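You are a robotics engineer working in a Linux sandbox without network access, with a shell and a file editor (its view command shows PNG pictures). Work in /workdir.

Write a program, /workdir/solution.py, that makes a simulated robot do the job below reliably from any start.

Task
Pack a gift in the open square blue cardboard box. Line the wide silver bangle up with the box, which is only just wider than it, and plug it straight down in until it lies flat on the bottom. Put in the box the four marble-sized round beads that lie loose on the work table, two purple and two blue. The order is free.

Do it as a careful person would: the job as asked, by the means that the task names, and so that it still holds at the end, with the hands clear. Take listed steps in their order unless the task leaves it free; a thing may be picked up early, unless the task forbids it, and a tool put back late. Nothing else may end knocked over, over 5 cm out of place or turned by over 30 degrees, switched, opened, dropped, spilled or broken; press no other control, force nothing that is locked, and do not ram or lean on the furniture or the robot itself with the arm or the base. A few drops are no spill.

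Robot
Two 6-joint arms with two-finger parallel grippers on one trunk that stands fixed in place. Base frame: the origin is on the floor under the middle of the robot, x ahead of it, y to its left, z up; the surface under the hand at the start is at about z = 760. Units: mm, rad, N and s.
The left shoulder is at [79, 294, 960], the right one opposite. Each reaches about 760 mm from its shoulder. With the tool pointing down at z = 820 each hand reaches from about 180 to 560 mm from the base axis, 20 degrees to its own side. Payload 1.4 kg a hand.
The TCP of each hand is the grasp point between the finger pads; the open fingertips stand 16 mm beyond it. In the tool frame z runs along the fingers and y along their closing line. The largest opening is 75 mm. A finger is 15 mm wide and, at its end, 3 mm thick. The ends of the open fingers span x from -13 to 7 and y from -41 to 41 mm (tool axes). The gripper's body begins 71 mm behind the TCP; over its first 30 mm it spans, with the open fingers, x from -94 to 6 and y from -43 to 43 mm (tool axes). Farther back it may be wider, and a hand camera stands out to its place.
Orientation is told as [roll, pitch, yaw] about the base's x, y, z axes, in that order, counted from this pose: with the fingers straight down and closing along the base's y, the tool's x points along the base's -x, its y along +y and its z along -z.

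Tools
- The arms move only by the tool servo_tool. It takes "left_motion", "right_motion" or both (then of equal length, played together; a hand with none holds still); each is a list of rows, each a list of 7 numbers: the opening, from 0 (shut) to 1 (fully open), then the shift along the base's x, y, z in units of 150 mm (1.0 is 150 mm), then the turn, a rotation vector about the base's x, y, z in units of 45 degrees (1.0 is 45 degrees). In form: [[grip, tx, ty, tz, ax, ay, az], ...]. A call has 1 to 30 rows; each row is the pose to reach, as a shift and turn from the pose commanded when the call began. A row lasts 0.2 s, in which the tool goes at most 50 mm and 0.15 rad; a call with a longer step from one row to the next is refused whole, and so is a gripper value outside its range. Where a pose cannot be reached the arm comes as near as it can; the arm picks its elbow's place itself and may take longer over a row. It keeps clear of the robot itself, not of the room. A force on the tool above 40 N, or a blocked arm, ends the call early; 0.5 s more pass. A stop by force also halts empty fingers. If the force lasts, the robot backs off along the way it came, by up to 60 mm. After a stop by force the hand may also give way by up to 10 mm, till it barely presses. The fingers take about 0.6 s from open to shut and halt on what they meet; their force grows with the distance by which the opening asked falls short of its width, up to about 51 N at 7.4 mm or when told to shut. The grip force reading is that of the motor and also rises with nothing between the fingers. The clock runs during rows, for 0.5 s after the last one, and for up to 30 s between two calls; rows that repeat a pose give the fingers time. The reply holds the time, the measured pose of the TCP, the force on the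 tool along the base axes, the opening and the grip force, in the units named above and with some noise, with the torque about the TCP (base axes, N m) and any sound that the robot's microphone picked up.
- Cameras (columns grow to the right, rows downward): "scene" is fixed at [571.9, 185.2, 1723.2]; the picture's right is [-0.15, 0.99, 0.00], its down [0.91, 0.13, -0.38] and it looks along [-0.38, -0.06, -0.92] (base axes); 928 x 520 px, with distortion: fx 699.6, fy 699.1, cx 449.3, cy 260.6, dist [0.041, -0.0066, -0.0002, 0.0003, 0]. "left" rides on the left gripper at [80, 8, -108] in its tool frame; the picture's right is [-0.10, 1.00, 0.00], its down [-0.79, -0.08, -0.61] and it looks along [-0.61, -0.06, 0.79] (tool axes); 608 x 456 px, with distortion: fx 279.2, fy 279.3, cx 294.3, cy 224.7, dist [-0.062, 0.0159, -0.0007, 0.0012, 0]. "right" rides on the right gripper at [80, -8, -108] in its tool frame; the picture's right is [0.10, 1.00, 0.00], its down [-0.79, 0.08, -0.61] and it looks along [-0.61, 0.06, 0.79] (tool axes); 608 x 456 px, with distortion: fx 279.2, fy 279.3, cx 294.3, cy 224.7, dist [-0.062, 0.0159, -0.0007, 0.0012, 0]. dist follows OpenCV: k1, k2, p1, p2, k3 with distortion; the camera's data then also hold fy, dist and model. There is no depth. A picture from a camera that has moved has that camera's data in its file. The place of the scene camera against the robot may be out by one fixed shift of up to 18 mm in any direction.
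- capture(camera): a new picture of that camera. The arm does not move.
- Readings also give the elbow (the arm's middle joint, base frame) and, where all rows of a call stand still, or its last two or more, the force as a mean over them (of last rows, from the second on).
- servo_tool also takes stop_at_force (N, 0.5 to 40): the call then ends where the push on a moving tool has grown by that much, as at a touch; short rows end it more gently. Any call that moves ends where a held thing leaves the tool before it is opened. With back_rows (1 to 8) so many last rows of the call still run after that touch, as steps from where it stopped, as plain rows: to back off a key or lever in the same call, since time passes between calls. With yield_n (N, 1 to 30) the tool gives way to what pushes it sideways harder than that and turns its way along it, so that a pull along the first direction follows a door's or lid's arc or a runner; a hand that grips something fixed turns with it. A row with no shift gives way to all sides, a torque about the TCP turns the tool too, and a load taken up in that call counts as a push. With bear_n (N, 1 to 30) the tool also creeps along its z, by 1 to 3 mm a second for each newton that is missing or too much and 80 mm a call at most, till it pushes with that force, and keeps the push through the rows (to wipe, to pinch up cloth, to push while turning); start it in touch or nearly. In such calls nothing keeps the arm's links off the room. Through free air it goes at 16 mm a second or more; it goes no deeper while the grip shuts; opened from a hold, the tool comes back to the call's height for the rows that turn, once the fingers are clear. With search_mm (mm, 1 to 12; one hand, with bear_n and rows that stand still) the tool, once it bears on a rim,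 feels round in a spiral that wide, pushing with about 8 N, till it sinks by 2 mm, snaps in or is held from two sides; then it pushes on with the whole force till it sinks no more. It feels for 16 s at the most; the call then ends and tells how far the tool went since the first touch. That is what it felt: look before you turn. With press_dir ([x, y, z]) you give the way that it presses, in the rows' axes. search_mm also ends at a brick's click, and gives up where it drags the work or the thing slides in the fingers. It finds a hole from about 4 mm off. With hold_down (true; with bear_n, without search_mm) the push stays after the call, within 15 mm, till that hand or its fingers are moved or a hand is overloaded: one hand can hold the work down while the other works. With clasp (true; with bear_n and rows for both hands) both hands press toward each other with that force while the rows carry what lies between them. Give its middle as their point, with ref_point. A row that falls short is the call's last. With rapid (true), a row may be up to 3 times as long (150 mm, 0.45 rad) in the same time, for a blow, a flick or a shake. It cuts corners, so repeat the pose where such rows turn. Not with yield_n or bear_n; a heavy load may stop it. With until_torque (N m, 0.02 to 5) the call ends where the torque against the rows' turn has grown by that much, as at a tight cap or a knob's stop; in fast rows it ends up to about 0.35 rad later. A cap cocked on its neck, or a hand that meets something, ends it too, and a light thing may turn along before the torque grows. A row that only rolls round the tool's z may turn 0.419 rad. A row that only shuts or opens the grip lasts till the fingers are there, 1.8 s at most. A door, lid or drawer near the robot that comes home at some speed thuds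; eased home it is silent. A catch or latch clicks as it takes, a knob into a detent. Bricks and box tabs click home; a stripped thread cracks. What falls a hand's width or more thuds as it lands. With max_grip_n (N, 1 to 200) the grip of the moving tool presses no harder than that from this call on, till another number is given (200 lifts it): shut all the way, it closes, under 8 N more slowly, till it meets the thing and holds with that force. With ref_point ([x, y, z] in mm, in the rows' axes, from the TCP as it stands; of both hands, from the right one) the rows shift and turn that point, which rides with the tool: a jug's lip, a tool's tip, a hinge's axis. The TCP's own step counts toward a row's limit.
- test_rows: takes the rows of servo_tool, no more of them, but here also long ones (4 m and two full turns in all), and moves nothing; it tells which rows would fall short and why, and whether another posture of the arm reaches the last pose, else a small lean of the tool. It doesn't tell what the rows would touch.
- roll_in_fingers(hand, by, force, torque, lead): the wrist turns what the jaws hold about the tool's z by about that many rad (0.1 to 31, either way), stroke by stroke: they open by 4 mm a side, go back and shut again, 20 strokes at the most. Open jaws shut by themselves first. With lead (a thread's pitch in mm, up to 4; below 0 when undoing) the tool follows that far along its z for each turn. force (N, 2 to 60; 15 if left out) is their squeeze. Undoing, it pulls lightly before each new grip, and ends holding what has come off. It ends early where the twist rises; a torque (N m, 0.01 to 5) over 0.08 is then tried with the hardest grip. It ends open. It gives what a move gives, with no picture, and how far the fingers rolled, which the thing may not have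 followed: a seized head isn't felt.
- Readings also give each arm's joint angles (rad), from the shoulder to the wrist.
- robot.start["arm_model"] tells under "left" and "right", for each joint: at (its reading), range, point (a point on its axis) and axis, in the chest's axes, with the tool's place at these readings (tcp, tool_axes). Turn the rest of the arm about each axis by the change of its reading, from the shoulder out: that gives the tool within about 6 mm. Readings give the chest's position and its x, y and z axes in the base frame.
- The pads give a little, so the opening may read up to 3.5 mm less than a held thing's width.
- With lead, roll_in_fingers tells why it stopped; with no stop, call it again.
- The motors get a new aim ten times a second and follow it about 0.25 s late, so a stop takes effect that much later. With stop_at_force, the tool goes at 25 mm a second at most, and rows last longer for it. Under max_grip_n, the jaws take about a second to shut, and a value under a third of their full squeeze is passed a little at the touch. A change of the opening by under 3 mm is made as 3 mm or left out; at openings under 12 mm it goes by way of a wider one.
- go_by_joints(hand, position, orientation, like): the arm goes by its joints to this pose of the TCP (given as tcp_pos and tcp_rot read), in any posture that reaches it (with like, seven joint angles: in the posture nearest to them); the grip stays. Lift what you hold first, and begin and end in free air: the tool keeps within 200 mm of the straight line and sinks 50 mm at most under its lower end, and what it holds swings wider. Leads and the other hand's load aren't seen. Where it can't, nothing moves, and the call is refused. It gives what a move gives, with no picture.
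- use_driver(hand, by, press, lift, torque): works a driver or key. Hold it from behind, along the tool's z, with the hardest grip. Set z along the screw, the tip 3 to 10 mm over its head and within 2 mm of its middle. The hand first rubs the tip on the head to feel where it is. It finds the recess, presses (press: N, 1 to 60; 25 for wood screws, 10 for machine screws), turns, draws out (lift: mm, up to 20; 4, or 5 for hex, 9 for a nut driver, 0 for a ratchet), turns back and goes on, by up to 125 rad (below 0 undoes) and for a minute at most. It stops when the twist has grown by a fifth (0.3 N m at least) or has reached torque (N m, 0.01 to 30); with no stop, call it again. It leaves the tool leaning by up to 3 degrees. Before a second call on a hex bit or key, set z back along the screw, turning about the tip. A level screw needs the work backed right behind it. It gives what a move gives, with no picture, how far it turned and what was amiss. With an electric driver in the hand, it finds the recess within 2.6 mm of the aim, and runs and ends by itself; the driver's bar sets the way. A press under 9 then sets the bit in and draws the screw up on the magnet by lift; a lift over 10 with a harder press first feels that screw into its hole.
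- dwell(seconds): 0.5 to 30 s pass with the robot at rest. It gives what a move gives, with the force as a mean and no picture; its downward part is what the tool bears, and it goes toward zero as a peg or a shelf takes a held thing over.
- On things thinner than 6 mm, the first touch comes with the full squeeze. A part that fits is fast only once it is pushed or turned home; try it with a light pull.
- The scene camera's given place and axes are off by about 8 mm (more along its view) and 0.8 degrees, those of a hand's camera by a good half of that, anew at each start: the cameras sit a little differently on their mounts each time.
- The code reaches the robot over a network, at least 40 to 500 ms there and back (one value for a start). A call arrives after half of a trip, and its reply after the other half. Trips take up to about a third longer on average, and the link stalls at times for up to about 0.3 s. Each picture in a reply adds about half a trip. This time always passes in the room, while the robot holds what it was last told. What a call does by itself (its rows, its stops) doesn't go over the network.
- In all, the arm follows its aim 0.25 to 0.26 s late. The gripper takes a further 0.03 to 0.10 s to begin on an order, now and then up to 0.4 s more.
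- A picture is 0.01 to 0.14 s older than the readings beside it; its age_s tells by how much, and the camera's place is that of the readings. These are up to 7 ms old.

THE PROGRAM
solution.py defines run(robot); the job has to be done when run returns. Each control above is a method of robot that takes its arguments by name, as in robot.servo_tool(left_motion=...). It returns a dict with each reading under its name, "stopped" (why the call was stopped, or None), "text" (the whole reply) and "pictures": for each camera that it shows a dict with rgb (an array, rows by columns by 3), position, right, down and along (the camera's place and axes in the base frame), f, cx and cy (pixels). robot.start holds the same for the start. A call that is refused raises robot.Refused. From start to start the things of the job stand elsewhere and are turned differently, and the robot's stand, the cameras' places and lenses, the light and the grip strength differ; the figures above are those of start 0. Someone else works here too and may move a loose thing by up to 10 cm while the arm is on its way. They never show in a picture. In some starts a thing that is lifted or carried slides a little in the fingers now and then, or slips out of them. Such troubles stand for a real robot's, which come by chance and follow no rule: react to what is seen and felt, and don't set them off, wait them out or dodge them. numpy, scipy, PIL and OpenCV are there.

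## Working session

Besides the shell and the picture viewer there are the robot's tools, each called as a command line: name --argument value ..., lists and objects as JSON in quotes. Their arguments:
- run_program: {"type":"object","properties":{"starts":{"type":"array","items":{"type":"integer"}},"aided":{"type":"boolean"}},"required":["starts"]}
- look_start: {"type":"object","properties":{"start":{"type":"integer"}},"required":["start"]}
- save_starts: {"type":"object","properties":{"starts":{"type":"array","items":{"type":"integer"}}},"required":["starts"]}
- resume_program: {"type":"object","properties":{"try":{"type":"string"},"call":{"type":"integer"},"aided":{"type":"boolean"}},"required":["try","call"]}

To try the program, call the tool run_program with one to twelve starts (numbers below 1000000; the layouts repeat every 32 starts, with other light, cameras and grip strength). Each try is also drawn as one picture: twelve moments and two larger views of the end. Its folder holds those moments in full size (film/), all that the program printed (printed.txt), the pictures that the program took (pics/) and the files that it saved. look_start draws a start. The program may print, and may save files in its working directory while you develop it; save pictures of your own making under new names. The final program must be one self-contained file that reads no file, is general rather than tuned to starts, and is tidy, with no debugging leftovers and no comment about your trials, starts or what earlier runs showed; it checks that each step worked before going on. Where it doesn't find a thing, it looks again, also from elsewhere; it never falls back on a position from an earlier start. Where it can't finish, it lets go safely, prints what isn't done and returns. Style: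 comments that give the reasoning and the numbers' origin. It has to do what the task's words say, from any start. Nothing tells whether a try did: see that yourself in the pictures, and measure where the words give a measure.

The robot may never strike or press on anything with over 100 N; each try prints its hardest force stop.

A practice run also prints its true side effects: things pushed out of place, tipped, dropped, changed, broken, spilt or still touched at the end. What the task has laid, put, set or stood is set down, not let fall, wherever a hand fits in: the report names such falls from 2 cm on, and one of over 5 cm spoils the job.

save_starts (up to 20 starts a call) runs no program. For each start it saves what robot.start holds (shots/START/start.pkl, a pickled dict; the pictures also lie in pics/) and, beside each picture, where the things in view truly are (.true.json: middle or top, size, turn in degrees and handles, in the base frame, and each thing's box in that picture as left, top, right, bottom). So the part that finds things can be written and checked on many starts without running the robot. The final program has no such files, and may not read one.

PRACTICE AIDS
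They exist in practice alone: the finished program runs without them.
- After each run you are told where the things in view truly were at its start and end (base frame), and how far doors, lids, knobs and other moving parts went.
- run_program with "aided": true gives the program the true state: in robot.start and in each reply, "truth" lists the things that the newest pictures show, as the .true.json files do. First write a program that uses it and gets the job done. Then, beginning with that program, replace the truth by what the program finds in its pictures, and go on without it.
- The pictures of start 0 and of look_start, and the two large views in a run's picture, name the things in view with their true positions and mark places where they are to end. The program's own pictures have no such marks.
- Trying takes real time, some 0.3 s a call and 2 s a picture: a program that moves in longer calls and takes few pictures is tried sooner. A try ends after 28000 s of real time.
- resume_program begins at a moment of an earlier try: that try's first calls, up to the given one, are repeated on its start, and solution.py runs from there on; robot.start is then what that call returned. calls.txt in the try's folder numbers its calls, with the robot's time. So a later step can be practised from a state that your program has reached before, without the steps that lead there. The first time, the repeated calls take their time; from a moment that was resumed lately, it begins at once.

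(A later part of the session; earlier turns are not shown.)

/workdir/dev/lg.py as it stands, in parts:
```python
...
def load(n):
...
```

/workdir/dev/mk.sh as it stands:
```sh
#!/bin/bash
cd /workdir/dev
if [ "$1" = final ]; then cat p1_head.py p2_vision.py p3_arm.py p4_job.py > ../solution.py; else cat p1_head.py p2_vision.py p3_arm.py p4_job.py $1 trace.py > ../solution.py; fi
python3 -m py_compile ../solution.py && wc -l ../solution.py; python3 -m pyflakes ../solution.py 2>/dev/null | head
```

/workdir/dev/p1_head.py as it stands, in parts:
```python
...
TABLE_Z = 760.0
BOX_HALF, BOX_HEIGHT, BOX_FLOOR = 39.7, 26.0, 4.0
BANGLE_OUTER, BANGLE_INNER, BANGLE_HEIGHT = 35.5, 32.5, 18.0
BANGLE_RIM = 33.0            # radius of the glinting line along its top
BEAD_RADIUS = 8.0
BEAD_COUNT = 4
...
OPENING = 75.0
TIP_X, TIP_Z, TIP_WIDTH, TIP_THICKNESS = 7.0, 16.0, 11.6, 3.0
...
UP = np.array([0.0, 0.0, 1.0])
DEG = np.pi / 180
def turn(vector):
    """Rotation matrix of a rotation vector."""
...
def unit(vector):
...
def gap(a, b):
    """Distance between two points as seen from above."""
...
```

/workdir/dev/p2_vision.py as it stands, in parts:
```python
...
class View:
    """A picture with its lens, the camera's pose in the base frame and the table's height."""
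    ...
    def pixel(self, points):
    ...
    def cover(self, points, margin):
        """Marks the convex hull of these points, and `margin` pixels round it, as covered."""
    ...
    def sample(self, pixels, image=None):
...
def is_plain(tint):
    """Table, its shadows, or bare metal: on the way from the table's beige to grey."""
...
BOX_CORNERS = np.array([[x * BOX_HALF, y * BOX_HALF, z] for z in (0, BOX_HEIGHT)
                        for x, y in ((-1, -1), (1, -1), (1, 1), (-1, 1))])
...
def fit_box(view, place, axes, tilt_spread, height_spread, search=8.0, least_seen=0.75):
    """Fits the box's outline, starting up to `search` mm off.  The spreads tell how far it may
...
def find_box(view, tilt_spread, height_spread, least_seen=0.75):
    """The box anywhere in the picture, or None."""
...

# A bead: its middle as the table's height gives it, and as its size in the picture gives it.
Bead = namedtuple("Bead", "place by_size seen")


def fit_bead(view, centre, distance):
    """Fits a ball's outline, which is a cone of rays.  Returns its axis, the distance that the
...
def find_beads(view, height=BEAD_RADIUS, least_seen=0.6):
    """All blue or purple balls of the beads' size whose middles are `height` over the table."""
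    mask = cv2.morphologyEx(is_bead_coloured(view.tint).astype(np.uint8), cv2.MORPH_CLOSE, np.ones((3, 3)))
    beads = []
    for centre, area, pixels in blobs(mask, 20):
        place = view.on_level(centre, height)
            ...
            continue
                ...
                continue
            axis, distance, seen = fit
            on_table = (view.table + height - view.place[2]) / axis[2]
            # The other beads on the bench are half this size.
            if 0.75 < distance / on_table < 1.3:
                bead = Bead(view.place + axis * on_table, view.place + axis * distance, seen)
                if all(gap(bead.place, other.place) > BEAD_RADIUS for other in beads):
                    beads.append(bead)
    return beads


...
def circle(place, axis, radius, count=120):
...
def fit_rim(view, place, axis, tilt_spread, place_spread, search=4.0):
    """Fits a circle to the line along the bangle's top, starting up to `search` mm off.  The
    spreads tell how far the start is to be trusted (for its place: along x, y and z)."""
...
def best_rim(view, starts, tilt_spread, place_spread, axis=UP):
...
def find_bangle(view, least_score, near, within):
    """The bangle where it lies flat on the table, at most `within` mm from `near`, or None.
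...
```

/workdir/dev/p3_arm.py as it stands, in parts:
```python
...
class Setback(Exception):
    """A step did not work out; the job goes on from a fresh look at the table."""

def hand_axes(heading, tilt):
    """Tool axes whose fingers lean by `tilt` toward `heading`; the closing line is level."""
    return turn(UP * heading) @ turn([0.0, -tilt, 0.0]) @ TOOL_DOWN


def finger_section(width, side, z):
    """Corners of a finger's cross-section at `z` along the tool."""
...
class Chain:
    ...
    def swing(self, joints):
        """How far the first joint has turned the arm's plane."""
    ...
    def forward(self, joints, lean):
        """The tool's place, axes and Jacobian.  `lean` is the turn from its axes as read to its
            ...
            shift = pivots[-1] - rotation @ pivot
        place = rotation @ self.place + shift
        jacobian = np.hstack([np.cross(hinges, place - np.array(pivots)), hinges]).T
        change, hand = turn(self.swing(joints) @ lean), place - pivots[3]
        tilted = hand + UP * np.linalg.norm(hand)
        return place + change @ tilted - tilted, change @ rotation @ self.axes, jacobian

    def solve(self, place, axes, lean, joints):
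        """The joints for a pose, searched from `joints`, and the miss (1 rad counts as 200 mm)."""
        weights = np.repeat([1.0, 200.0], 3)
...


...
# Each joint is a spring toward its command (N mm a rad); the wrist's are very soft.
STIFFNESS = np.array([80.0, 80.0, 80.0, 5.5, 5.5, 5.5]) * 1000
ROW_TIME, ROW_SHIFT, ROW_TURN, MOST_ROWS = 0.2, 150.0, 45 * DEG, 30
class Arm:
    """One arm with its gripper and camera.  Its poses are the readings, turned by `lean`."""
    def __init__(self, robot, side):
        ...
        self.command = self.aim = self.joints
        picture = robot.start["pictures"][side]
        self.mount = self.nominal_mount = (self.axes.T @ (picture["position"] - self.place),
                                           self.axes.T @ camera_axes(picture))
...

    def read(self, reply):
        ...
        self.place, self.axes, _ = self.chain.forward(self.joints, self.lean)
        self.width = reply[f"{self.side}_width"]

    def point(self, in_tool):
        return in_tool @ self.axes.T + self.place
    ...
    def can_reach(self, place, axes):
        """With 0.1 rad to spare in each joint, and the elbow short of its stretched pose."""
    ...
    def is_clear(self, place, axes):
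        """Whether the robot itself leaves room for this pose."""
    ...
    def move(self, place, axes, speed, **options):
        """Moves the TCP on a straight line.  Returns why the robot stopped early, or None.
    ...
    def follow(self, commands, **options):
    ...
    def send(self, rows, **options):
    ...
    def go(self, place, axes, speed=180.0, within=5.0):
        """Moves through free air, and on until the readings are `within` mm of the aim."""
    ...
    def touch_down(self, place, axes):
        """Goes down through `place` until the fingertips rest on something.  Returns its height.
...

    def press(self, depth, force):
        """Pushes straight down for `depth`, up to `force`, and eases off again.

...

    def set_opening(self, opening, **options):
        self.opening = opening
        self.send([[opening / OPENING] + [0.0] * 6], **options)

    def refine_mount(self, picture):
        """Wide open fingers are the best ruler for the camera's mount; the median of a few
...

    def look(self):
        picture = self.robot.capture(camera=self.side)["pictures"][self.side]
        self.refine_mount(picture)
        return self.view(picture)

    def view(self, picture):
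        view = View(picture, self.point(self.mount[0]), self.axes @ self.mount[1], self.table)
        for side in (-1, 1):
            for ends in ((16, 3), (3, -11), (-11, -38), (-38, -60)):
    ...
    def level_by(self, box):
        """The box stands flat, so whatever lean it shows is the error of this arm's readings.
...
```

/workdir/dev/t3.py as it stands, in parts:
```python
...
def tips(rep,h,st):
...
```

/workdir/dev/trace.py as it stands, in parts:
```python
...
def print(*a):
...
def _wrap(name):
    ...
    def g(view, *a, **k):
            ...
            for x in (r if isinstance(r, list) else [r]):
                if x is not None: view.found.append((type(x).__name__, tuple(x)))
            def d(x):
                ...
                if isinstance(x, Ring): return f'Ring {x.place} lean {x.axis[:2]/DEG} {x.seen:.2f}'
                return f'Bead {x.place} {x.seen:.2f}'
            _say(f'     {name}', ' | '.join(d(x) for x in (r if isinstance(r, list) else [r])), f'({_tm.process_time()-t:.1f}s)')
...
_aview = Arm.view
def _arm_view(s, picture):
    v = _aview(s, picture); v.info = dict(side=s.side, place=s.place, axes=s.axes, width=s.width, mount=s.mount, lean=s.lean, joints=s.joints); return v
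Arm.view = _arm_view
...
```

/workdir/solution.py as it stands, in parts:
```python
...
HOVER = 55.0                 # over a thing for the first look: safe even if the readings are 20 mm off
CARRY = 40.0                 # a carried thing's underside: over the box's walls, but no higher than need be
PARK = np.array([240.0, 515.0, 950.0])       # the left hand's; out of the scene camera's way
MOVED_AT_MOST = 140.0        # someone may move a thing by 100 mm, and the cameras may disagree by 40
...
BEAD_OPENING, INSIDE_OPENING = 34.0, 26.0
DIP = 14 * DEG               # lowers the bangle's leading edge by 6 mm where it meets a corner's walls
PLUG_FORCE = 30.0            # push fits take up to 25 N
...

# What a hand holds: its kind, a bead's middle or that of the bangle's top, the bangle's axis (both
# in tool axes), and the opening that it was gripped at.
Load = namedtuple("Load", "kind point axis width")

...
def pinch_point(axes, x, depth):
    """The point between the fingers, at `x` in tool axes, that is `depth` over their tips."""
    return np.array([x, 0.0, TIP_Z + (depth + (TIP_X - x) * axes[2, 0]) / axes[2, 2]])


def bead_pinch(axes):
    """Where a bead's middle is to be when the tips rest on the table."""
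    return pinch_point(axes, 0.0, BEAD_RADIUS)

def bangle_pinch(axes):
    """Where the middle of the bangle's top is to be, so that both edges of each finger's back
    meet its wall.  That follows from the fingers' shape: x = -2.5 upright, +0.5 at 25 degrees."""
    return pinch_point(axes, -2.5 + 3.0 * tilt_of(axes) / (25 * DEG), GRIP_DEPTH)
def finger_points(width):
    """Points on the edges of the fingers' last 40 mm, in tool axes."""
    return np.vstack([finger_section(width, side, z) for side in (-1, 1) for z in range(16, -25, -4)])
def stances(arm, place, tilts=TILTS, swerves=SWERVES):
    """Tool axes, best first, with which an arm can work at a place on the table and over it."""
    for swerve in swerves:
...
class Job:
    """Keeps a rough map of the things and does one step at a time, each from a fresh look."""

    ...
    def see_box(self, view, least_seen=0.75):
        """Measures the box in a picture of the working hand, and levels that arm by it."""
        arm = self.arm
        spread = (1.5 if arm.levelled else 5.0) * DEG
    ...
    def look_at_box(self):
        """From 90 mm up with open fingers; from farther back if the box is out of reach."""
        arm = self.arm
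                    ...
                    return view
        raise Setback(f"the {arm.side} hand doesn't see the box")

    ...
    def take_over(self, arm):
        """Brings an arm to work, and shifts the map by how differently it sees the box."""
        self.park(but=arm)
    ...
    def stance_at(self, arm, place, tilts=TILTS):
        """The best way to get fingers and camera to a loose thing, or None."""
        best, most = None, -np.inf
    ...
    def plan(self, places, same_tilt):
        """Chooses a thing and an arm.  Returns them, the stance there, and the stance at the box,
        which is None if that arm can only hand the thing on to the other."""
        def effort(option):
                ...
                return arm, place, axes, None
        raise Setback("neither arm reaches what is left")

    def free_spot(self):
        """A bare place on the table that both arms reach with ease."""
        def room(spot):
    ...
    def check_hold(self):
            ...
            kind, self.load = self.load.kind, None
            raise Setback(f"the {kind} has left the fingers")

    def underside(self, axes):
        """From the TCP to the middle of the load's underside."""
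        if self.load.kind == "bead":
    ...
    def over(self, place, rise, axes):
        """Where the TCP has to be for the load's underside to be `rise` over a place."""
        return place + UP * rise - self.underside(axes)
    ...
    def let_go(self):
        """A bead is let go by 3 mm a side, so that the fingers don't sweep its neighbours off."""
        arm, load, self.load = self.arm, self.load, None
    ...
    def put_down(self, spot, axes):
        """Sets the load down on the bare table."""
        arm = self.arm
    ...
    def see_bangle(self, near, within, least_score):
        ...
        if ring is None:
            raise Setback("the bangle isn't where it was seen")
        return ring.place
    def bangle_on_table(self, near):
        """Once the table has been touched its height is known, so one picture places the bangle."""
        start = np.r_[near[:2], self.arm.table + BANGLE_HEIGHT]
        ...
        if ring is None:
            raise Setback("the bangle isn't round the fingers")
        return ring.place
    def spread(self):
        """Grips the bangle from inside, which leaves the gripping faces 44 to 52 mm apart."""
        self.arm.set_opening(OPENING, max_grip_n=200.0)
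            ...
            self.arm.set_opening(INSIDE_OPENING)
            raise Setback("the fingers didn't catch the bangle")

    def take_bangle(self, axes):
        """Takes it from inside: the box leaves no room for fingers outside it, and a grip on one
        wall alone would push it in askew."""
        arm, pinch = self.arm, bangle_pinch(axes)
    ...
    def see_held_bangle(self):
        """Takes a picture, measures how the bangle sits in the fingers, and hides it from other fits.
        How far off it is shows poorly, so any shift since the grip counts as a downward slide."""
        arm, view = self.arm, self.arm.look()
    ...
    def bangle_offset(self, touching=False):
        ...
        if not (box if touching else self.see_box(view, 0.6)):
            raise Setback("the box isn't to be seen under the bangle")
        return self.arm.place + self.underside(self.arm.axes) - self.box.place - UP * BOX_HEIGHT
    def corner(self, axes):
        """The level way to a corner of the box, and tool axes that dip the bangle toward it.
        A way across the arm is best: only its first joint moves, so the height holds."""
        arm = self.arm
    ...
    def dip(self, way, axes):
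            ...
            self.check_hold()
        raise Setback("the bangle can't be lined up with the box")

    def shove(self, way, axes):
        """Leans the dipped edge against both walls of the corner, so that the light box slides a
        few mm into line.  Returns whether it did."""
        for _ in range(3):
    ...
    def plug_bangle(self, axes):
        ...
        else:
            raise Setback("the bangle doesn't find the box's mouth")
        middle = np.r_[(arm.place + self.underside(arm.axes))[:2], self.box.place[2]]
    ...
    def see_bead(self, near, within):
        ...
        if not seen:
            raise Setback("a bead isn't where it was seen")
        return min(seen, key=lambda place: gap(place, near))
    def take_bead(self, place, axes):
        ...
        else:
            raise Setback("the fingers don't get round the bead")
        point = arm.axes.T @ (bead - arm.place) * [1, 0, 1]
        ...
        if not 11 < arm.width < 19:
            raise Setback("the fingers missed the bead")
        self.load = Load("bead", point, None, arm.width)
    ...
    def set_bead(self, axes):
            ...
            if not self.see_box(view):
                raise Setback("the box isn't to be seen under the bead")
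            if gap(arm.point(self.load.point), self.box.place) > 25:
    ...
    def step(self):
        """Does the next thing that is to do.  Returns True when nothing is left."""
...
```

```bash
cd /workdir/dev && python3 - <<'E'
s=open('p3_arm.py').read()
old=s[s.index("        place = rotation @ self.place + shift\n"):s.index("    def solve")]
s=s.replace(old,'''        place = rotation @ self.place + shift
        change, hand = turn(self.swing(joints) @ lean), place - pivots[3]
        motions = np.stack([np.cross(hinges, place - np.array(pivots)), hinges], 1)
        motions[3:] = motions[3:] @ change.T
        tilted = hand + UP * np.linalg.norm(hand)
        return place + change @ tilted - tilted, change @ rotation @ self.axes, motions.reshape(6, 6).T

''')
s=s.replace("[80.0, 80.0, 80.0, 5.5, 5.5, 5.5]","[80.0, 80.0, 80.0, 10.0, 10.0, 10.0]")
s=s.replace('''        self.width = reply[f"{self.side}_width"]
''','''        self.width = reply[f"{self.side}_width"]
        self.push = reply[f"{self.side}_force"][2]
''')
a=s.index('    def press'); b=s.index('    def set_opening')
s=s[:a]+'''    def press(self, depth, axes, force):
        """Pushes straight down for `depth` until `force` is read, and eases off again.

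        An aim far below would bend the soft wrist aside.  So each joint's spring is wound up by
        just the torque that a plumb force at the TCP asks of it."""
        end = self.chain.solve(self.place - UP * depth, axes, self.lean, self.joints)[0]
        per_newton = -self.chain.forward(end, self.lean)[2][2] / STIFFNESS
        wound = force - 3.0
        for rows in (20, 5, 5):
            command = end + wound * per_newton
            if self.follow(list(np.linspace(self.command, command, rows + 1)[1:]) + [command] * 4) or self.push > force - 2:
                break
            wound += min(force - self.push, 10.0)
        for rows in (8, 2):
            self.follow(list(np.linspace(self.command, self.joints, rows + 1)[1:]))

'''+s[b:]
open('p3_arm.py','w').write(s)

s=open('p2_vision.py').read()
s=s.replace('''# A bead: its middle as the table's height gives it, and as its size in the picture gives it.
Bead = namedtuple("Bead", "place by_size seen")


''','')
s=s.replace('''    """All blue or purple balls of the beads' size whose middles are `height` over the table."""''','''    """The middles of all blue or purple balls of the beads' size that are `height` over the table."""''')
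s=s.replace('''            axis, distance, seen = fit
            on_table = (view.table + height - view.place[2]) / axis[2]
            # The other beads on the bench are half this size.
            if 0.75 < distance / on_table < 1.3:
                bead = Bead(view.place + axis * on_table, view.place + axis * distance, seen)
                if all(gap(bead.place, other.place) > BEAD_RADIUS for other in beads):
                    beads.append(bead)
''','''            axis, distance, _ = fit
            on_table = (view.table + height - view.place[2]) / axis[2]
            bead = view.place + axis * on_table
            # The other beads on the bench are half this size.
            if 0.75 < distance / on_table < 1.3 and all(gap(bead, other) > BEAD_RADIUS for other in beads):
                beads.append(bead)
''')
open('p2_vision.py','w').write(s)
s=open('trace.py').read()
s=s.replace("view.found.append((type(x).__name__, tuple(x)))","view.found.append(('Bead', (x, x, 1)) if isinstance(x, np.ndarray) else (type(x).__name__, tuple(x)))")
s=s.replace("return f'Bead {x.place} {x.seen:.2f}'","return f'Bead {x}'")
open('trace.py','w').write(s)
E
cat > p4_job.py <<'E'


# --------------------------------------------------------------------------------------- job

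HOVER = 55.0                 # over a thing for the first look: safe even if the readings are 20 mm off
CARRY = 45.0                 # a carried thing's underside: over the box's walls, but too low for a hard fall
PARK = np.array([240.0, 515.0, 950.0])       # the left hand's; out of the scene camera's way
MOVED_AT_MOST = 140.0        # someone may move a thing by 100 mm, and the cameras may disagree by 40
# A lean of 10 to 15 degrees puts the fingertips right under the soft wrist joint, and suits the
# fingers' shape and the camera; more of it lengthens the reach.
TILTS = np.array([10, 15, 5, 20, 0, 25, 30, 35]) * DEG
TILTS_IN_BOX = TILTS[:6]     # beyond 25 degrees the camera sees too little into the box
SWERVES = np.array([0, 25, -25, 50, -50, 75, -75, 100, -100]) * DEG
BEAD_OPENING, INSIDE_OPENING = 34.0, 26.0
GRIP_DEPTH = 12.0            # how far the tips reach into the bangle
DIP = 14 * DEG               # lowers the bangle's leading edge by 6 mm where it meets a corner's walls
PLUG_FORCE = 32.0            # push fits take up to 25 N, and friction adds some to the reading

# What a hand holds: its kind, a bead's middle or that of the bangle's top, the bangle's axis (both
# in tool axes), and the opening that it was gripped at.
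Load = namedtuple("Load", "kind point axis width")


def tilt_of(axes):
    return np.arccos(np.clip(-axes[2, 2], -1, 1))


def level(vector):
    return unit(vector * [1, 1, 0])


def pinch_point(axes, x, depth):
    """The point between the fingers, at `x` in tool axes, that is `depth` over their tips."""
    return np.array([x, 0.0, TIP_Z + (depth + (TIP_X - x) * axes[2, 0]) / axes[2, 2]])


def bead_pinch(axes):
    """Where a bead's middle is to be when the tips rest on the table."""
    return pinch_point(axes, 0.0, BEAD_RADIUS)


def bangle_pinch(axes):
    """Where the middle of the bangle's top is to be, so that both edges of each finger's back
    meet its wall.  That follows from the fingers' shape: x = -2.5 upright, +0.5 at 25 degrees."""
    return pinch_point(axes, -2.5 + 3.0 * tilt_of(axes) / (25 * DEG), GRIP_DEPTH)


def finger_points(width):
    """Points on the edges of the fingers' last 40 mm, in tool axes."""
    return np.vstack([finger_section(width, side, z) for side in (-1, 1) for z in range(16, -25, -4)])


def stances(arm, place, tilts=TILTS, swerves=SWERVES):
    """Tool axes, best first, with which an arm can work at a place on the table and over it."""
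    for swerve in swerves:
        for tilt in tilts:
            axes = hand_axes(arm.bearing(place) + swerve, tilt)
            if all(arm.can_reach(np.r_[place[:2], TABLE_Z + height], axes) for height in (75, 10)):
                yield axes


class Job:
    """Keeps a rough map of the things and does one step at a time, each from a fresh look."""

    def __init__(self, robot):
        self.robot = robot
        self.arms = [Arm(robot, "left"), Arm(robot, "right")]
        self.arm = None                      # the arm at work; the map is as that arm sees things
        self.load = self.gripped = None      # how the held thing sits now, and sat at first
        self.origin = None                   # where it was taken, and with which tool axes
        self.box, self.bangle, self.beads = None, None, []
        self.scene = None                    # the last survey's picture, until something goes wrong
        self.seated = False
        self.packed = 0

    # ---- finding things

    def survey(self):
        self.park()
        self.scene = View(self.robot.capture(camera="scene")["pictures"]["scene"])
        self.box = find_box(self.scene, DEG, 10.0, least_seen=0.5)
        if self.box is None:
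            self.sweep(self.notes_box, "the box")
        if not self.seated:
            self.notes_bangle(self.scene, 0.45, np.inf)
        self.notes_beads(self.scene)

    def in_box(self, place, margin=0.0):
        return np.abs((place - self.box.place) @ self.box.axes)[:2].max() < BOX_HALF + margin

    def notes_box(self, view):
        self.box = find_box(view, 4 * DEG, 15.0, 0.5)
        return self.box is not None

    def notes_bangle(self, view, least_score=0.38, within=350.0):
        ring = find_bangle(view, least_score, view.place, within)
        self.bangle = ring.place if ring and not self.in_box(ring.place) else None
        return self.bangle is not None

    def notes_beads(self, view):
        self.beads = [bead for bead in find_beads(view) if not self.in_box(bead)]
        return bool(self.beads)

    def sweep(self, notes, name):
        """Looks over the table with the hands' cameras until `notes(view)` finds its thing."""
        for arm, outward in zip(self.arms, (1, -1)):
            self.park(but=arm)
            self.rise(arm, HOVER + BEAD_RADIUS)
            for radius, bearing in ((400, 40), (400, 12), (400, -16), (400, -44), (260, -44), (260, 0), (260, 40)):
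                axes = hand_axes(outward * bearing * DEG, 0.0)
                place = np.r_[arm.chain.pivots[0, :2] - radius * axes[:2, 0], TABLE_Z + 150]
                if arm.is_clear(place, axes):
                    arm.go(place, axes, within=12.0)
                    if notes(arm.look()):
                        return
        raise Missing(f"{name} can't be found")

    def see_box(self, view):
        """Measures the box in a picture of the working hand, and levels that arm by it.
        Half of its outline has to do, as the bangle may hide the rest."""
        arm = self.arm
        spread = (1.5 if arm.levelled else 5.0) * DEG
        expected = np.r_[self.box.place[:2], arm.table_at_box]
        box = (arm.levelled and fit_box(view, expected, self.box.axes, spread, 6.0)) or find_box(view, spread, 15.0, 0.55)
        if box is None or np.arccos(box.axes[2, 2]) > 3 * spread:
            return False
        self.box = arm.level_by(box)
        return True

    def look_at_box(self):
        """From 90 mm up with open fingers; from farther back if the box is out of reach."""
        arm = self.arm
        self.rise(arm, HOVER + BEAD_RADIUS)
        arm.set_opening(OPENING)
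        back = level(arm.chain.pivots[0] - self.box.place)
        for distance, height in ((0, 90), (40, 90), (80, 110), (120, 130), (170, 130)):
            place = self.box.place + back * distance + UP * height
            poses = (hand_axes(arm.bearing(place), tilt) for tilt in TILTS_IN_BOX)
            axes = next((axes for axes in poses if arm.can_reach(place, axes)), None)
            if axes is not None:
                arm.go(place, axes)
                if self.see_box(arm.look()):
                    return arm.view()
        raise Setback(f"the {arm.side} hand doesn't see the box")

    def look_into_box(self):
        """With the arm at work, or else the nearer one."""
        if self.arm is None:
            return self.take_over(min(self.arms, key=lambda arm: gap(arm.chain.pivots[0], self.box.place)))
        return self.look_at_box()

    # ---- moving about

    def rise(self, arm, height):
        if arm.place[2] < arm.table + height - 5:
            arm.go(np.r_[arm.place[:2], arm.table + height], arm.axes, 80.0, 6.0)

    def park(self, but=None):
        self.arm = None
        for arm, outward in zip(self.arms, (1, -1)):
            place = PARK * [1, outward, 1]
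            if arm is not but and gap(arm.place, place) > 30:
                self.rise(arm, HOVER + BEAD_RADIUS)
                arm.go(place, hand_axes(outward * 50 * DEG, 0.0), within=12.0)

    def take_over(self, arm):
        """Brings an arm to work, and shifts the map by how differently it sees the box."""
        self.park(but=arm)
        self.arm, before = arm, self.box.place
        if not arm.levelled:
            self.look_at_box()
        view = self.look_at_box()
        shift = self.box.place - before
        if gap(before, self.box.place) < 45:
            self.beads = [bead + shift for bead in self.beads]
            self.bangle = None if self.bangle is None else self.bangle + shift
        return view

    def room(self, points, but=None):
        """The least distance from these points to the box and the loose beads, but for one."""
        half = np.array([BOX_HALF, BOX_HALF, BOX_HEIGHT / 2])
        outside = np.abs((points - self.box.place) @ self.box.axes - UP * half[2]) - half
        distances = [np.linalg.norm(np.maximum(outside, 0), axis=1) + np.minimum(outside.max(1), 0)]
        distances += [np.linalg.norm(points - bead, axis=1) - BEAD_RADIUS for bead in self.beads if bead is not but]
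        return np.min(distances)

    def stance_at(self, arm, place, tilts=TILTS):
        """The best way to get fingers and camera to a loose thing, or None."""
        best, most = None, -np.inf
        for axes in stances(arm, place, tilts):
            camera = arm.mount[0]
            points = np.vstack([finger_points(BEAD_OPENING), np.linspace(camera, bead_pinch(axes), 20)[:-2],
                                camera + 25 * np.vstack([np.eye(3), -np.eye(3)])])
            room = min(self.room((points - bead_pinch(axes)) @ axes.T + place, place), 6.0)
            if room > most and arm.is_clear(place, axes):
                best, most = axes, room
                if room == 6.0:
                    break
        return best

    def plan(self, places, same_tilt):
        """Chooses a thing and an arm.  Returns them, the stance there, and the stance at the box,
        which is None if that arm can only hand the thing on to the other."""
        def effort(option):
            reach = max(gap(option[0].chain.pivots[0], place) for place in (option[1], self.box.place))
            return max(reach, 500.0), option[0] is not self.arm, reach

        options = sorted(((arm, place) for arm in self.arms for place in places), key=effort)
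        for arm, place in options:
            for at_box in stances(arm, self.box.place, TILTS_IN_BOX, SWERVES[:3]):
                axes = self.stance_at(arm, place, [tilt_of(at_box)] if same_tilt else TILTS)
                if axes is not None:
                    return arm, place, axes, at_box
                if not same_tilt:
                    break
        for arm, place in sorted(options, key=lambda option: gap(option[0].chain.pivots[0], option[1])):
            axes = self.stance_at(arm, place)
            if axes is not None:
                return arm, place, axes, None
        raise Setback("neither arm reaches what is left")

    def free_spot(self):
        """A bare place on the table that both arms reach with ease."""
        def merit(spot):
            disc = np.vstack([circle(spot, UP, radius, 24) for radius in (0, 20, 40, 55)])
            bare = is_plain(self.scene.sample(self.scene.pixel(disc), self.scene.tint)).mean()
            return min(self.room(disc), 25.0) + 100 * bare - 0.1 * max(gap(spot, arm.chain.pivots[0]) for arm in self.arms)

        return max((np.array([x, y, TABLE_Z]) for x in range(320, 461, 14) for y in range(-140, 141, 14)), key=merit)

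    # ---- holding things

    def check_hold(self):
        if abs(self.arm.width - self.load.width) > 7:
            kind, self.load = self.load.kind, None
            raise Setback(f"the {kind} has left the fingers")

    def underside(self, axes):
        """From the TCP to the middle of the load's underside."""
        if self.load.kind == "bead":
            return axes @ self.load.point - UP * BEAD_RADIUS
        return axes @ (self.load.point - self.load.axis * BANGLE_HEIGHT)

    def load_place(self):
        return self.arm.place + self.underside(self.arm.axes)

    def over(self, place, rise, axes):
        """Where the TCP has to be for the load's underside to be `rise` over a place."""
        return place + UP * rise - self.underside(axes)

    def carry(self, place, rise, axes, speed=100.0, within=5.0):
        self.arm.go(self.over(place, rise, axes), axes, speed, within)
        self.check_hold()

    def let_go(self):
        """A bead is let go by 3 mm a side, so that the fingers don't sweep its neighbours off."""
        arm, load, self.load = self.arm, self.load, None
        arm.set_opening(load.width + (7 if load.kind == "bead" else -16))
        self.rise(arm, HOVER + BEAD_RADIUS)

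    def put_down(self, spot, axes):
        """Sets the load down on the bare table."""
        spot = np.r_[spot[:2], self.arm.table]
        self.carry(spot, CARRY, axes)
        self.carry(spot, 12.0, axes, 60.0)
        self.arm.touch_down(self.over(spot, 0.0, axes), axes)
        self.let_go()

    def hand_on(self, axes):
        """Puts the load where the other arm can take it."""
        spot = self.free_spot()
        self.put_down(spot, hand_axes(self.arm.bearing(spot), tilt_of(axes)))
        self.scene = None

    # ---- the bangle

    def see_bangle(self, near, within, least_score):
        ring = find_bangle(self.arm.look(), least_score, near, within)
        if ring is None:
            raise Setback("the bangle isn't where it was seen")
        return ring.place

    def bangle_on_table(self, near):
        """Once the table has been touched its height is known, so one picture places the bangle."""
        start = np.r_[near[:2], self.arm.table + BANGLE_HEIGHT]
        starts = [start + step * level(self.arm.axes[:, 0]) for step in (0, -4, 4)]
        ring = best_rim(self.arm.look(), starts, 0.7 * DEG, (6.0, 6.0, 0.3))
        if ring is None:
            raise Setback("the bangle isn't round the fingers")
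        return ring.place

    def spread(self):
        """Grips the bangle from inside, which leaves the gripping faces 44 to 52 mm apart."""
        self.arm.set_opening(OPENING, max_grip_n=200.0)
        if not 40 < self.arm.width < 58:
            self.arm.set_opening(INSIDE_OPENING)
            raise Setback("the fingers didn't catch the bangle")

    def take_bangle(self, axes):
        """Takes it from inside: the box leaves no room for fingers outside it, and a grip on one
        wall alone would push it in askew.  Returns False if it has been moved meanwhile."""
        arm, pinch = self.arm, bangle_pinch(axes)
        arm.set_opening(OPENING)
        arm.go(self.bangle + UP * HOVER - axes @ pinch, axes)
        before, self.bangle = self.bangle, self.see_bangle(self.bangle, MOVED_AT_MOST, 0.3)
        if gap(before, self.bangle) > 30:
            return False
        arm.table = self.bangle[2] - BANGLE_HEIGHT
        arm.go(self.bangle + UP * 25 - axes @ pinch, axes, 60.0)
        top = self.see_bangle(self.bangle, 25.0, 0.25)
        arm.set_opening(INSIDE_OPENING)
        arm.move(top - axes @ pinch, axes, 60.0)
        arm.table = arm.touch_down(top - UP * (BANGLE_HEIGHT - GRIP_DEPTH) - axes @ pinch, axes)
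        top = self.bangle_on_table(top)
        # Tips that rub on the table while they spread would drag the hand aside.
        for _ in range(3):
            arm.go(top - axes @ pinch, axes, 30.0, np.inf)
            top = self.bangle_on_table(top)
            if np.abs((top - arm.point(pinch)) @ arm.axes).max() < 2.5:
                break
        self.spread()
        top = self.bangle_on_table(top - arm.axes[:, 1] * ((top - arm.place) @ arm.axes[:, 1]))
        self.load = self.gripped = Load("bangle", arm.axes.T @ (top - arm.place), arm.axes.T @ UP, arm.width)
        self.origin, self.bangle = (top, axes), None
        self.carry(top, CARRY - BANGLE_HEIGHT, axes, 60.0)
        return True

    def see_held_bangle(self):
        """Takes a picture, measures how the bangle sits in the fingers, and hides it from other fits.
        How far off it is shows poorly, so any shift since the grip counts as a downward slide."""
        arm, view = self.arm, self.arm.look()
        starts = [arm.point(self.gripped.point) - UP * slide for slide in (0, 4, 8)]
        ring = best_rim(view, starts, 2 * DEG, (0.3, 0.3, 3.0), arm.axes @ self.gripped.axis)
        if ring is not None:
            self.load = self.load._replace(point=arm.axes.T @ (ring.place - arm.place), axis=arm.axes.T @ ring.axis)
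        top = circle(arm.point(self.load.point), arm.axes @ self.load.axis, BANGLE_RIM, 24)
        bottom = top - arm.axes @ self.load.axis * BANGLE_HEIGHT
        for i in range(24):
            view.cover(np.array([top[i], top[i - 1], bottom[i], bottom[i - 1]]), 5)
        return view

    def from_mouth(self):
        """Where the middle of the load's underside is from that of the box's mouth."""
        return self.load_place() - self.box.place - UP * BOX_HEIGHT

    def corner(self, axes):
        """The level way to a corner of the box, and tool axes that dip the bangle toward it.
        A way across the arm is best: mainly its first joint moves then, so the height holds."""
        outward = level(self.box.place - self.arm.chain.pivots[0])
        ways = sorted(level(BOX_CORNERS[:4] @ self.box.axes.T), key=lambda way: abs(way @ outward + 0.01))
        for way in ways:
            dipped = turn(np.cross(UP, way) * DIP) @ axes
            if self.arm.can_reach(self.over(self.box.place, BOX_HEIGHT + 10, dipped), dipped):
                return way, dipped
        raise Setback("the arm can't dip the bangle into the box")

    def dip(self, way, axes):
        """Lowers the bangle's leading edge into the box, 4 mm short of the corner's walls.  Its
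        middle stays 2 mm over the mouth, so it doesn't stick yet."""
        aim, height = -4.0 * way, 20
        for _ in range(8):
            self.carry(self.box.place + aim, BOX_HEIGHT + height, axes, *((100.0, 5.0) if height == 20 else (40.0, np.inf)))
            if not self.see_box(self.see_held_bangle()):
                raise Setback("the box isn't to be seen under the bangle")
            offset = self.from_mouth()
            miss = gap(offset, aim)
            if miss < 3.5 and -1 < offset[2] < 3.5:
                return
            height = 20 if miss > 10 else 12 if miss > 3 or offset[2] > 16 else 2
        raise Setback("the bangle can't be lined up with the box")

    def shove(self, way, axes):
        """Leans the dipped edge against both walls of the corner, so that the light box slides a
        few mm into line.  Returns False if the edge rode over the walls instead."""
        for _ in range(2):
            before = self.box.place
            self.arm.move(self.over(before + 8.0 * way, BOX_HEIGHT + 2, axes), axes, 20.0)
            self.check_hold()
            # The box may be tipped now, so it must not serve as a level.
            box = fit_box(self.see_held_bangle(), before + 4.0 * way, self.box.axes, 1.5 * DEG, 3.0, 8.0, 0.5)
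            if box is None:
                break
            self.box = box
            offset = self.from_mouth()
            print(f"shove moved {(box.place - before) @ way:.1f} along {offset @ way:.1f} across {offset @ np.cross(UP, way):.1f} height {offset[2]:.1f}")
            if offset @ way > 4.5:
                return False
            if (box.place - before) @ way > 2 and abs(offset @ np.cross(UP, way)) < 2.5:
                break
        return True

    def plug_bangle(self, axes):
        """The box is about 1 mm a side wider than the bangle, the arm hits a place to 2 or 3 mm,
        and a bangle that lands on the rim sticks there.  So it is lined up by touch, with one
        edge dipped into a corner, and only then levelled and pushed straight down."""
        for _ in range(3):
            way, dipped = self.corner(axes)
            self.dip(way, dipped)
            if self.shove(way, dipped):
                middle = np.r_[self.load_place()[:2], self.box.place[2]]
                self.arm.move(self.over(middle + 4.0 * way, BOX_HEIGHT - 14, axes), axes, 10.0)
                self.push_home(axes)
                return
            self.carry(self.load_place(), 15.0, dipped, 40.0)
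        raise Setback("the bangle doesn't find the box's mouth")

    def push_home(self, axes):
        self.check_hold()
        self.arm.press(self.from_mouth()[2] + BOX_HEIGHT - BOX_FLOOR, axes, PLUG_FORCE)
        self.let_go()

    def bangle_in_box(self, view):
        """The bangle where it is in the box or on it, or None."""
        starts = [self.box.place + UP * (BOX_FLOOR + BANGLE_HEIGHT + step) for step in range(0, 25, 6)]
        ring = best_rim(view, starts, 4 * DEG, (0.7, 0.7, 4.0))
        return ring if ring and ring.seen > 0.3 else None

    def is_seated(self, ring):
        """The bangle has 1 mm of play, so its height shows no better than to 2 mm."""
        height = ring.place[2] - self.box.place[2] - BANGLE_HEIGHT - BOX_FLOOR
        print(f"seat {height:.1f} lean {np.arccos(ring.axis[2]) / DEG:.1f} seen {ring.seen:.2f}")
        return height < 2.2 and ring.axis[2] > np.cos(3.5 * DEG)

    def press_bangle(self, ring):
        """Takes a bangle that stands too high in the box from inside again, and pushes it home."""
        arm = self.arm
        axes = next(stances(arm, self.box.place, TILTS_IN_BOX, SWERVES[:3]), None)
        if axes is None:
            self.arm = None
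            raise Setback(f"the {arm.side} arm doesn't reach the box")
        place = ring.place - axes @ bangle_pinch(axes)
        arm.set_opening(INSIDE_OPENING)
        arm.go(place + UP * 25, axes, 60.0, 3.0)
        arm.move(place, axes, 40.0)
        self.spread()
        self.load = self.gripped = Load("bangle", arm.axes.T @ (ring.place - arm.place), arm.axes.T @ ring.axis, arm.width)
        self.push_home(axes)

    def bangle_step(self):
        """Does the next thing for the bangle.  Returns True once it lies on the box's bottom."""
        if self.bangle is None:
            ring = self.bangle_in_box(self.look_into_box())
            self.seated = ring is not None and self.is_seated(ring)
            if ring is None:
                self.sweep(self.notes_bangle, "the bangle")
            elif not self.seated:
                self.press_bangle(ring)
            return self.seated
        arm, _, axes, at_box = self.plan([self.bangle], same_tilt=True)
        if arm is not self.arm:
            self.take_over(arm)
        elif self.take_bangle(axes):
            if at_box is None:
                self.hand_on(axes)
            else:
                self.plug_bangle(at_box)
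        return False

    # ---- the beads

    def see_bead(self, near, within):
        seen = [bead for bead in find_beads(self.arm.look(), least_seen=0.3) if gap(bead, near) < within and not self.in_box(bead)]
        if not seen:
            raise Setback("a bead isn't where it was seen")
        return min(seen, key=lambda bead: gap(bead, near))

    def take_bead(self, place, axes):
        """Takes it with the tips on the table.  Returns False if it has been moved meanwhile."""
        arm, pinch = self.arm, bead_pinch(axes)
        arm.set_opening(BEAD_OPENING, max_grip_n=200.0)
        arm.go(place + UP * HOVER - axes @ pinch, axes)
        bead = self.see_bead(place, MOVED_AT_MOST)
        self.beads = [other for other in self.beads if other is not place and gap(other, bead) > 2 * BEAD_RADIUS]
        if gap(bead, place) > 30:
            self.beads.append(bead)
            return False
        arm.go(bead + UP * 24 - axes @ pinch, axes, 60.0)
        bead = self.see_bead(bead, 12.0)
        for _ in range(4):
            arm.move(bead + UP * 8 - axes @ pinch, axes, 60.0)
            arm.table = arm.touch_down(bead - axes @ pinch, axes)
            bead = self.see_bead(bead, 25.0)
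            if gap(bead, arm.point(pinch)) < 3.0:
                break
        else:
            raise Setback("the fingers don't get round the bead")
        point = arm.axes.T @ (bead - arm.place) * [1, 0, 1]
        arm.set_opening(0.0, max_grip_n=20.0)
        # The pads give by up to 3.5 mm.
        if not 11 < arm.width < 19:
            arm.set_opening(BEAD_OPENING)
            raise Setback("the fingers missed the bead")
        self.load, self.origin = Load("bead", point, None, arm.width), (bead, axes)
        self.carry(bead, CARRY - BEAD_RADIUS, axes, 80.0, 6.0)
        return True

    def see_box_under_bead(self):
        view, bead = self.arm.look(), self.arm.point(self.load.point)
        view.cover(circle(bead, unit(bead - view.place), BEAD_RADIUS, 16), 6)
        if not self.see_box(view):
            raise Setback("the box isn't to be seen under the bead")
        return view

    def beads_in_box(self, view):
        view.table = self.box.place[2]
        return [bead for bead in find_beads(view, BOX_FLOOR + BEAD_RADIUS, 0.4)
                if gap(bead, self.box.place) < BANGLE_INNER - BEAD_RADIUS + 3]

    def best_spot(self, others, axes):
        """Where on the box's floor, from its middle, bead and fingers keep clear of the bangle and
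        best clear of the other beads; of equal places the outermost, which leaves room for the next."""
        middle = self.box.place + UP * (BOX_FLOOR + BEAD_RADIUS)
        fingers = (finger_points(self.load.width + 4) - self.load.point) @ axes.T
        low = fingers[fingers[:, 2] < BANGLE_HEIGHT - BEAD_RADIUS + 2]

        def merit(offset):
            wall = BANGLE_INNER - np.linalg.norm((low + offset)[:, :2], axis=1).max()
            room = [min(gap(middle + offset, other) - 2 * BEAD_RADIUS,
                        np.linalg.norm(middle + offset + fingers - other, axis=1).min() - BEAD_RADIUS) for other in others]
            return min(room + [8.0]) + 0.1 * np.linalg.norm(offset) + 3 * min(wall - 3, 0)

        return max((np.array([x, y, 0.0]) for x in range(-16, 17, 2) for y in range(-16, 17, 2)), key=merit)

    def set_bead(self, axes):
        """Sets the bead down on the box's floor, inside the bangle."""
        for _ in range(3):
            aimed = self.box.place
            self.carry(aimed, CARRY, axes)
            view = self.see_box_under_bead()
            if gap(aimed, self.box.place) < 15:
                break
        spot = self.best_spot(self.beads_in_box(view), axes)
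        for _ in range(3):
            self.carry(self.box.place + spot, BOX_HEIGHT + 4, axes, 60.0)
            self.see_box_under_bead()
            if gap(self.from_mouth(), spot) < 4:
                break
        self.arm.touch_down(self.over(self.box.place + spot, BOX_FLOOR, axes), axes)
        self.check_hold()
        print(f"bead set at {self.from_mouth().round(1)} for {spot}")
        self.let_go()
        self.packed += 1

    def bead_step(self):
        """Does the next thing for the beads.  Returns True once all are in the box."""
        if not self.beads:
            view = self.look_into_box()
            seen = len(self.beads_in_box(view))
            print("seen", seen, "packed", self.packed)
            if seen >= BEAD_COUNT:
                self.packed = seen
                return True
            if not self.notes_beads(view):
                self.survey()
            if not self.beads:
                self.sweep(self.notes_beads, "a bead")
            return False
        arm, place, axes, at_box = self.plan(self.beads, same_tilt=False)
        if arm is not self.arm:
            self.take_over(arm)
        elif self.take_bead(place, axes):
            if at_box is None:
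                self.hand_on(axes)
            else:
                self.set_bead(at_box)
        return False

    # ---- the whole

    def back_off(self):
        """Frees the hand.  What is already down in the box stays there: the box would come along."""
        self.scene = None
        if self.load is None:
            return
        self.check_hold()
        if self.in_box(self.load_place()) and self.from_mouth()[2] < -1:
            self.let_go()
        else:
            self.carry(np.r_[self.load_place()[:2], self.arm.table], CARRY, self.arm.axes, 60.0)
            self.put_down(*self.origin)

    def work(self, step, most):
        """Repeats a step until it reports that its part is done, `most` times at most."""
        for _ in range(most):
            try:
                if self.load is not None:
                    self.back_off()
                if self.scene is None:
                    self.survey()
                if step():
                    return
            except Missing as missing:
                print(missing)
                return
            except Setback as setback:
                print(setback)
                self.scene = None

    def finish(self):
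        for last in (self.back_off, self.park):
            try:
                last()
            except Setback as setback:
                print(setback)
        if not self.seated:
            print("Not done: the bangle isn't seen on the bottom of the box.")
        if self.packed < BEAD_COUNT:
            print(f"Not done: only {self.packed} of the {BEAD_COUNT} beads are in the box.")


def run(robot):
    job = Job(robot)
    # The bangle goes first, as a bead might come to lie under its edge.  With no setback the
    # two parts take up to 5 and 15 steps.
    job.work(job.bangle_step, 12)
    job.work(job.bead_step, 30)
    job.finish()
E
python3 - <<'E'
s=open('/workdir/dev/p3_arm.py').read()
s=s.replace('''

def hand_axes''','''

class Missing(Exception):
    """A thing is nowhere to be found."""


def hand_axes''',1)
s=s.replace('''    def look(self):
        picture = self.robot.capture(camera=self.side)["pictures"][self.side]
        self.refine_mount(picture)
        return self.view(picture)

    def view(self, picture):
        view = View(picture, ''','''    def look(self):
        self.picture = self.robot.capture(camera=self.side)["pictures"][self.side]
        self.refine_mount(self.picture)
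        return self.view()

    def view(self):
        """The last picture, with the fingers and the gripper's body marked as covering it."""
        view = View(self.picture, ''')
s=s.replace('''        picture = robot.start["pictures"][side]
''','''        self.picture = picture = robot.start["pictures"][side]
''')
s=s.replace('''        self.opening = opening
        self.send([[opening / OPENING] + [0.0] * 6], **options)''','''        if opening != self.opening:
            self.opening = opening
            self.send([[opening / OPENING] + [0.0] * 6], **options)''')
open('/workdir/dev/p3_arm.py','w').write(s)
s=open('/workdir/dev/p4_job.py').read()
s=s.replace('''        view.cover(circle(bead, unit(bead - view.place), BEAD_RADIUS, 16), 6)
        if not self.see_box(view):
            raise Setback("the box isn't to be seen under the bead")
        return view''','''        view.cover(circle(bead, unit(bead - view.place), BEAD_RADIUS, 16), 6)
        if not self.see_box(view):
            raise Setback("the box isn't to be seen under the bead")
        return view''')
open('/workdir/dev/p4_job.py','w').write(s)
s=open('/workdir/dev/trace.py').read()
s=s.replace("def _arm_view(s, picture):\n    v = _aview(s, picture)","def _arm_view(s):\n    v = _aview(s)")
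open('/workdir/dev/trace.py','w').write(s)
E
./mk.sh
```

```text
1492 ../solution.py
```

run_program --starts '[0,2]' --aided true

```text
start 0: the program ran to its end; ended at 205 s after 144 calls; force stops 0; side effects: none; picture: runs/016_start0/film.png
truly, at the start (base frame, mm): silver bangle middle [436.0, 153.0, 769.0], turned 56.0 degrees; gift box middle [299.0, 93.0, 773.0], turned -158.0 degrees; large amethyst bead middle [273.0, -19.0, 768.0], turned 113.0 degrees; large amethyst bead middle [311.0, 436.0, 768.0], turned -63.0 degrees; large lapis bead middle [455.0, -203.0, 768.0], turned 22.0 degrees; large lapis bead middle [425.0, -38.0, 768.0], turned -152.0 degrees; chain-nose pliers middle [580.0, 147.0, 764.0], turned -90.0 degrees; chain-nose pliers handle middle [616.0, 155.0, 764.0], turned to -0.0 degrees (shut 17.0, open 0.0); peacock pendant middle [588.0, 47.0, 766.0], turned -90.0 degrees; round pendant blank middle [566.0, -32.0, 761.0], turned -90.0 degrees; flat-nose pliers middle [607.0, 373.0, 764.0], turned -18.0 degrees; stone bead link middle [609.0, 63.0, 764.0], turned 90.0 degrees; wire-wrapped silk bead middle [633.0, 84.0, 765.0], turned -128.0 degrees; stone bead link middle [609.0, 32.0, 764.0], turned -90.0 degrees; stone bead link middle [653.0, 100.0, 764.0], turned 45.0 degrees; flat-nose pliers handle middle [610.0, 408.0, 764.0], turned to -0.0 degrees (shut 17.0, open 0.0)
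truly, at the end (base frame, mm): silver bangle middle [301.0, 104.0, 773.0], turned 37.0 degrees; gift box middle [301.0, 104.0, 773.0], turned -157.0 degrees; large amethyst bead middle [320.0, 96.0, 772.0], turned 103.0 degrees; large amethyst bead middle [284.0, 115.0, 772.0], turned -125.0 degrees; large lapis bead middle [294.0, 91.0, 772.0], turned 67.0 degrees; large lapis bead middle [303.0, 108.0, 772.0], turned -151.0 degrees; leather polishing block middle [570.0, -480.0, 772.0], turned -20.0 degrees; howlite bead middle [560.0, -305.0, 764.0], turned 4.0 degrees; measuring jug middle [620.0, -680.0, 832.0], turned 155.0 degrees
truly, parts that move: chain-nose pliers handle turns from 17 (shut) to 0 (open) degrees: -0 at the start, -0 to -0 on the way, -0 at the end; flat-nose pliers handle turns from 17 (shut) to 0 (open) degrees: -0 at the start, -0 to -0 on the way, -0 at the end; round-nose pliers handle turns from 17 (shut) to 0 (open) degrees: -0 at the start, -0 to -0 on the way, -0 at the end; kitchen scale tare button slides from 0 (shut) to 2 (open) mm: -0 at the start, -0 to -0 on the way, -0 at the end
shove moved 5.8 along 3.2 across 0.5 height 2.0
seat 0.1 lean 1.3 seen 0.73
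bead set at [-11.9  10.3 -21.7] for [-12.  10.   0.]
bead set at [  8.6  -5.9 -21.1] for [ 8. -6.  0.]
bead set at [  1.2   5.3 -21.5] for [2. 6. 0.]
bead set at [ -7.4 -12.7 -21.1] for [ -8. -14.   0.]
seen 4 packed 4

start 2: the program ran to its end; ended at 379 s after 169 calls; force stops 0; side effects: none; picture: runs/016_start2/film.png
truly, at the start (base frame, mm): silver bangle middle [484.0, 127.0, 769.0], turned -60.0 degrees; gift box middle [496.0, 6.0, 773.0], turned 68.0 degrees; large amethyst bead middle [495.0, -247.0, 768.0], turned -170.0 degrees; large amethyst bead middle [401.0, 363.0, 768.0], turned 63.0 degrees; large lapis bead middle [361.0, -200.0, 768.0], turned 163.0 degrees; large lapis bead middle [478.0, -115.0, 768.0], turned -39.0 degrees; round pendant blank middle [616.0, -132.0, 761.0], turned -90.0 degrees; peacock pendant middle [638.0, -53.0, 766.0], turned -90.0 degrees; stone bead link middle [659.0, -68.0, 764.0], turned -90.0 degrees; chain-nose pliers middle [630.0, 47.0, 764.0], turned -90.0 degrees; stone bead link middle [659.0, -37.0, 764.0], turned 90.0 degrees; wire-wrapped silk bead middle [676.0, -94.0, 765.0], turned -91.0 degrees; round-nose pliers handle middle [639.0, -315.0, 764.0], turned to -0.0 degrees (shut 17.0, open 0.0); flat-nose pliers middle [657.0, 273.0, 764.0], turned -18.0 degrees
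truly, at the end (base frame, mm): silver bangle middle [487.0, 0.0, 773.0], turned -72.0 degrees; gift box middle [487.0, 0.0, 773.0], turned 68.0 degrees; large amethyst bead middle [495.0, -247.0, 768.0], turned -170.0 degrees; large amethyst bead middle [401.0, 363.0, 768.0], turned 63.0 degrees; large lapis bead middle [361.0, -200.0, 768.0], turned 163.0 degrees; large lapis bead middle [478.0, -115.0, 768.0], turned -39.0 degrees; howlite bead middle [610.0, -405.0, 764.0], turned 4.0 degrees
truly, parts that move: round-nose pliers handle turns from 17 (shut) to 0 (open) degrees: -0 at the start, -0 to -0 on the way, -0 at the end; chain-nose pliers handle turns from 17 (shut) to 0 (open) degrees: -0 at the start, -0 to -0 on the way, -0 at the end; flat-nose pliers handle turns from 17 (shut) to 0 (open) degrees: -0 at the start, -0 to -0 on the way, -0 at the end
shove moved 5.3 along 2.2 across -0.2 height -1.4
seat -0.3 lean 0.3 seen 0.77
Not done: only 0 of the 4 beads are in the box.
```

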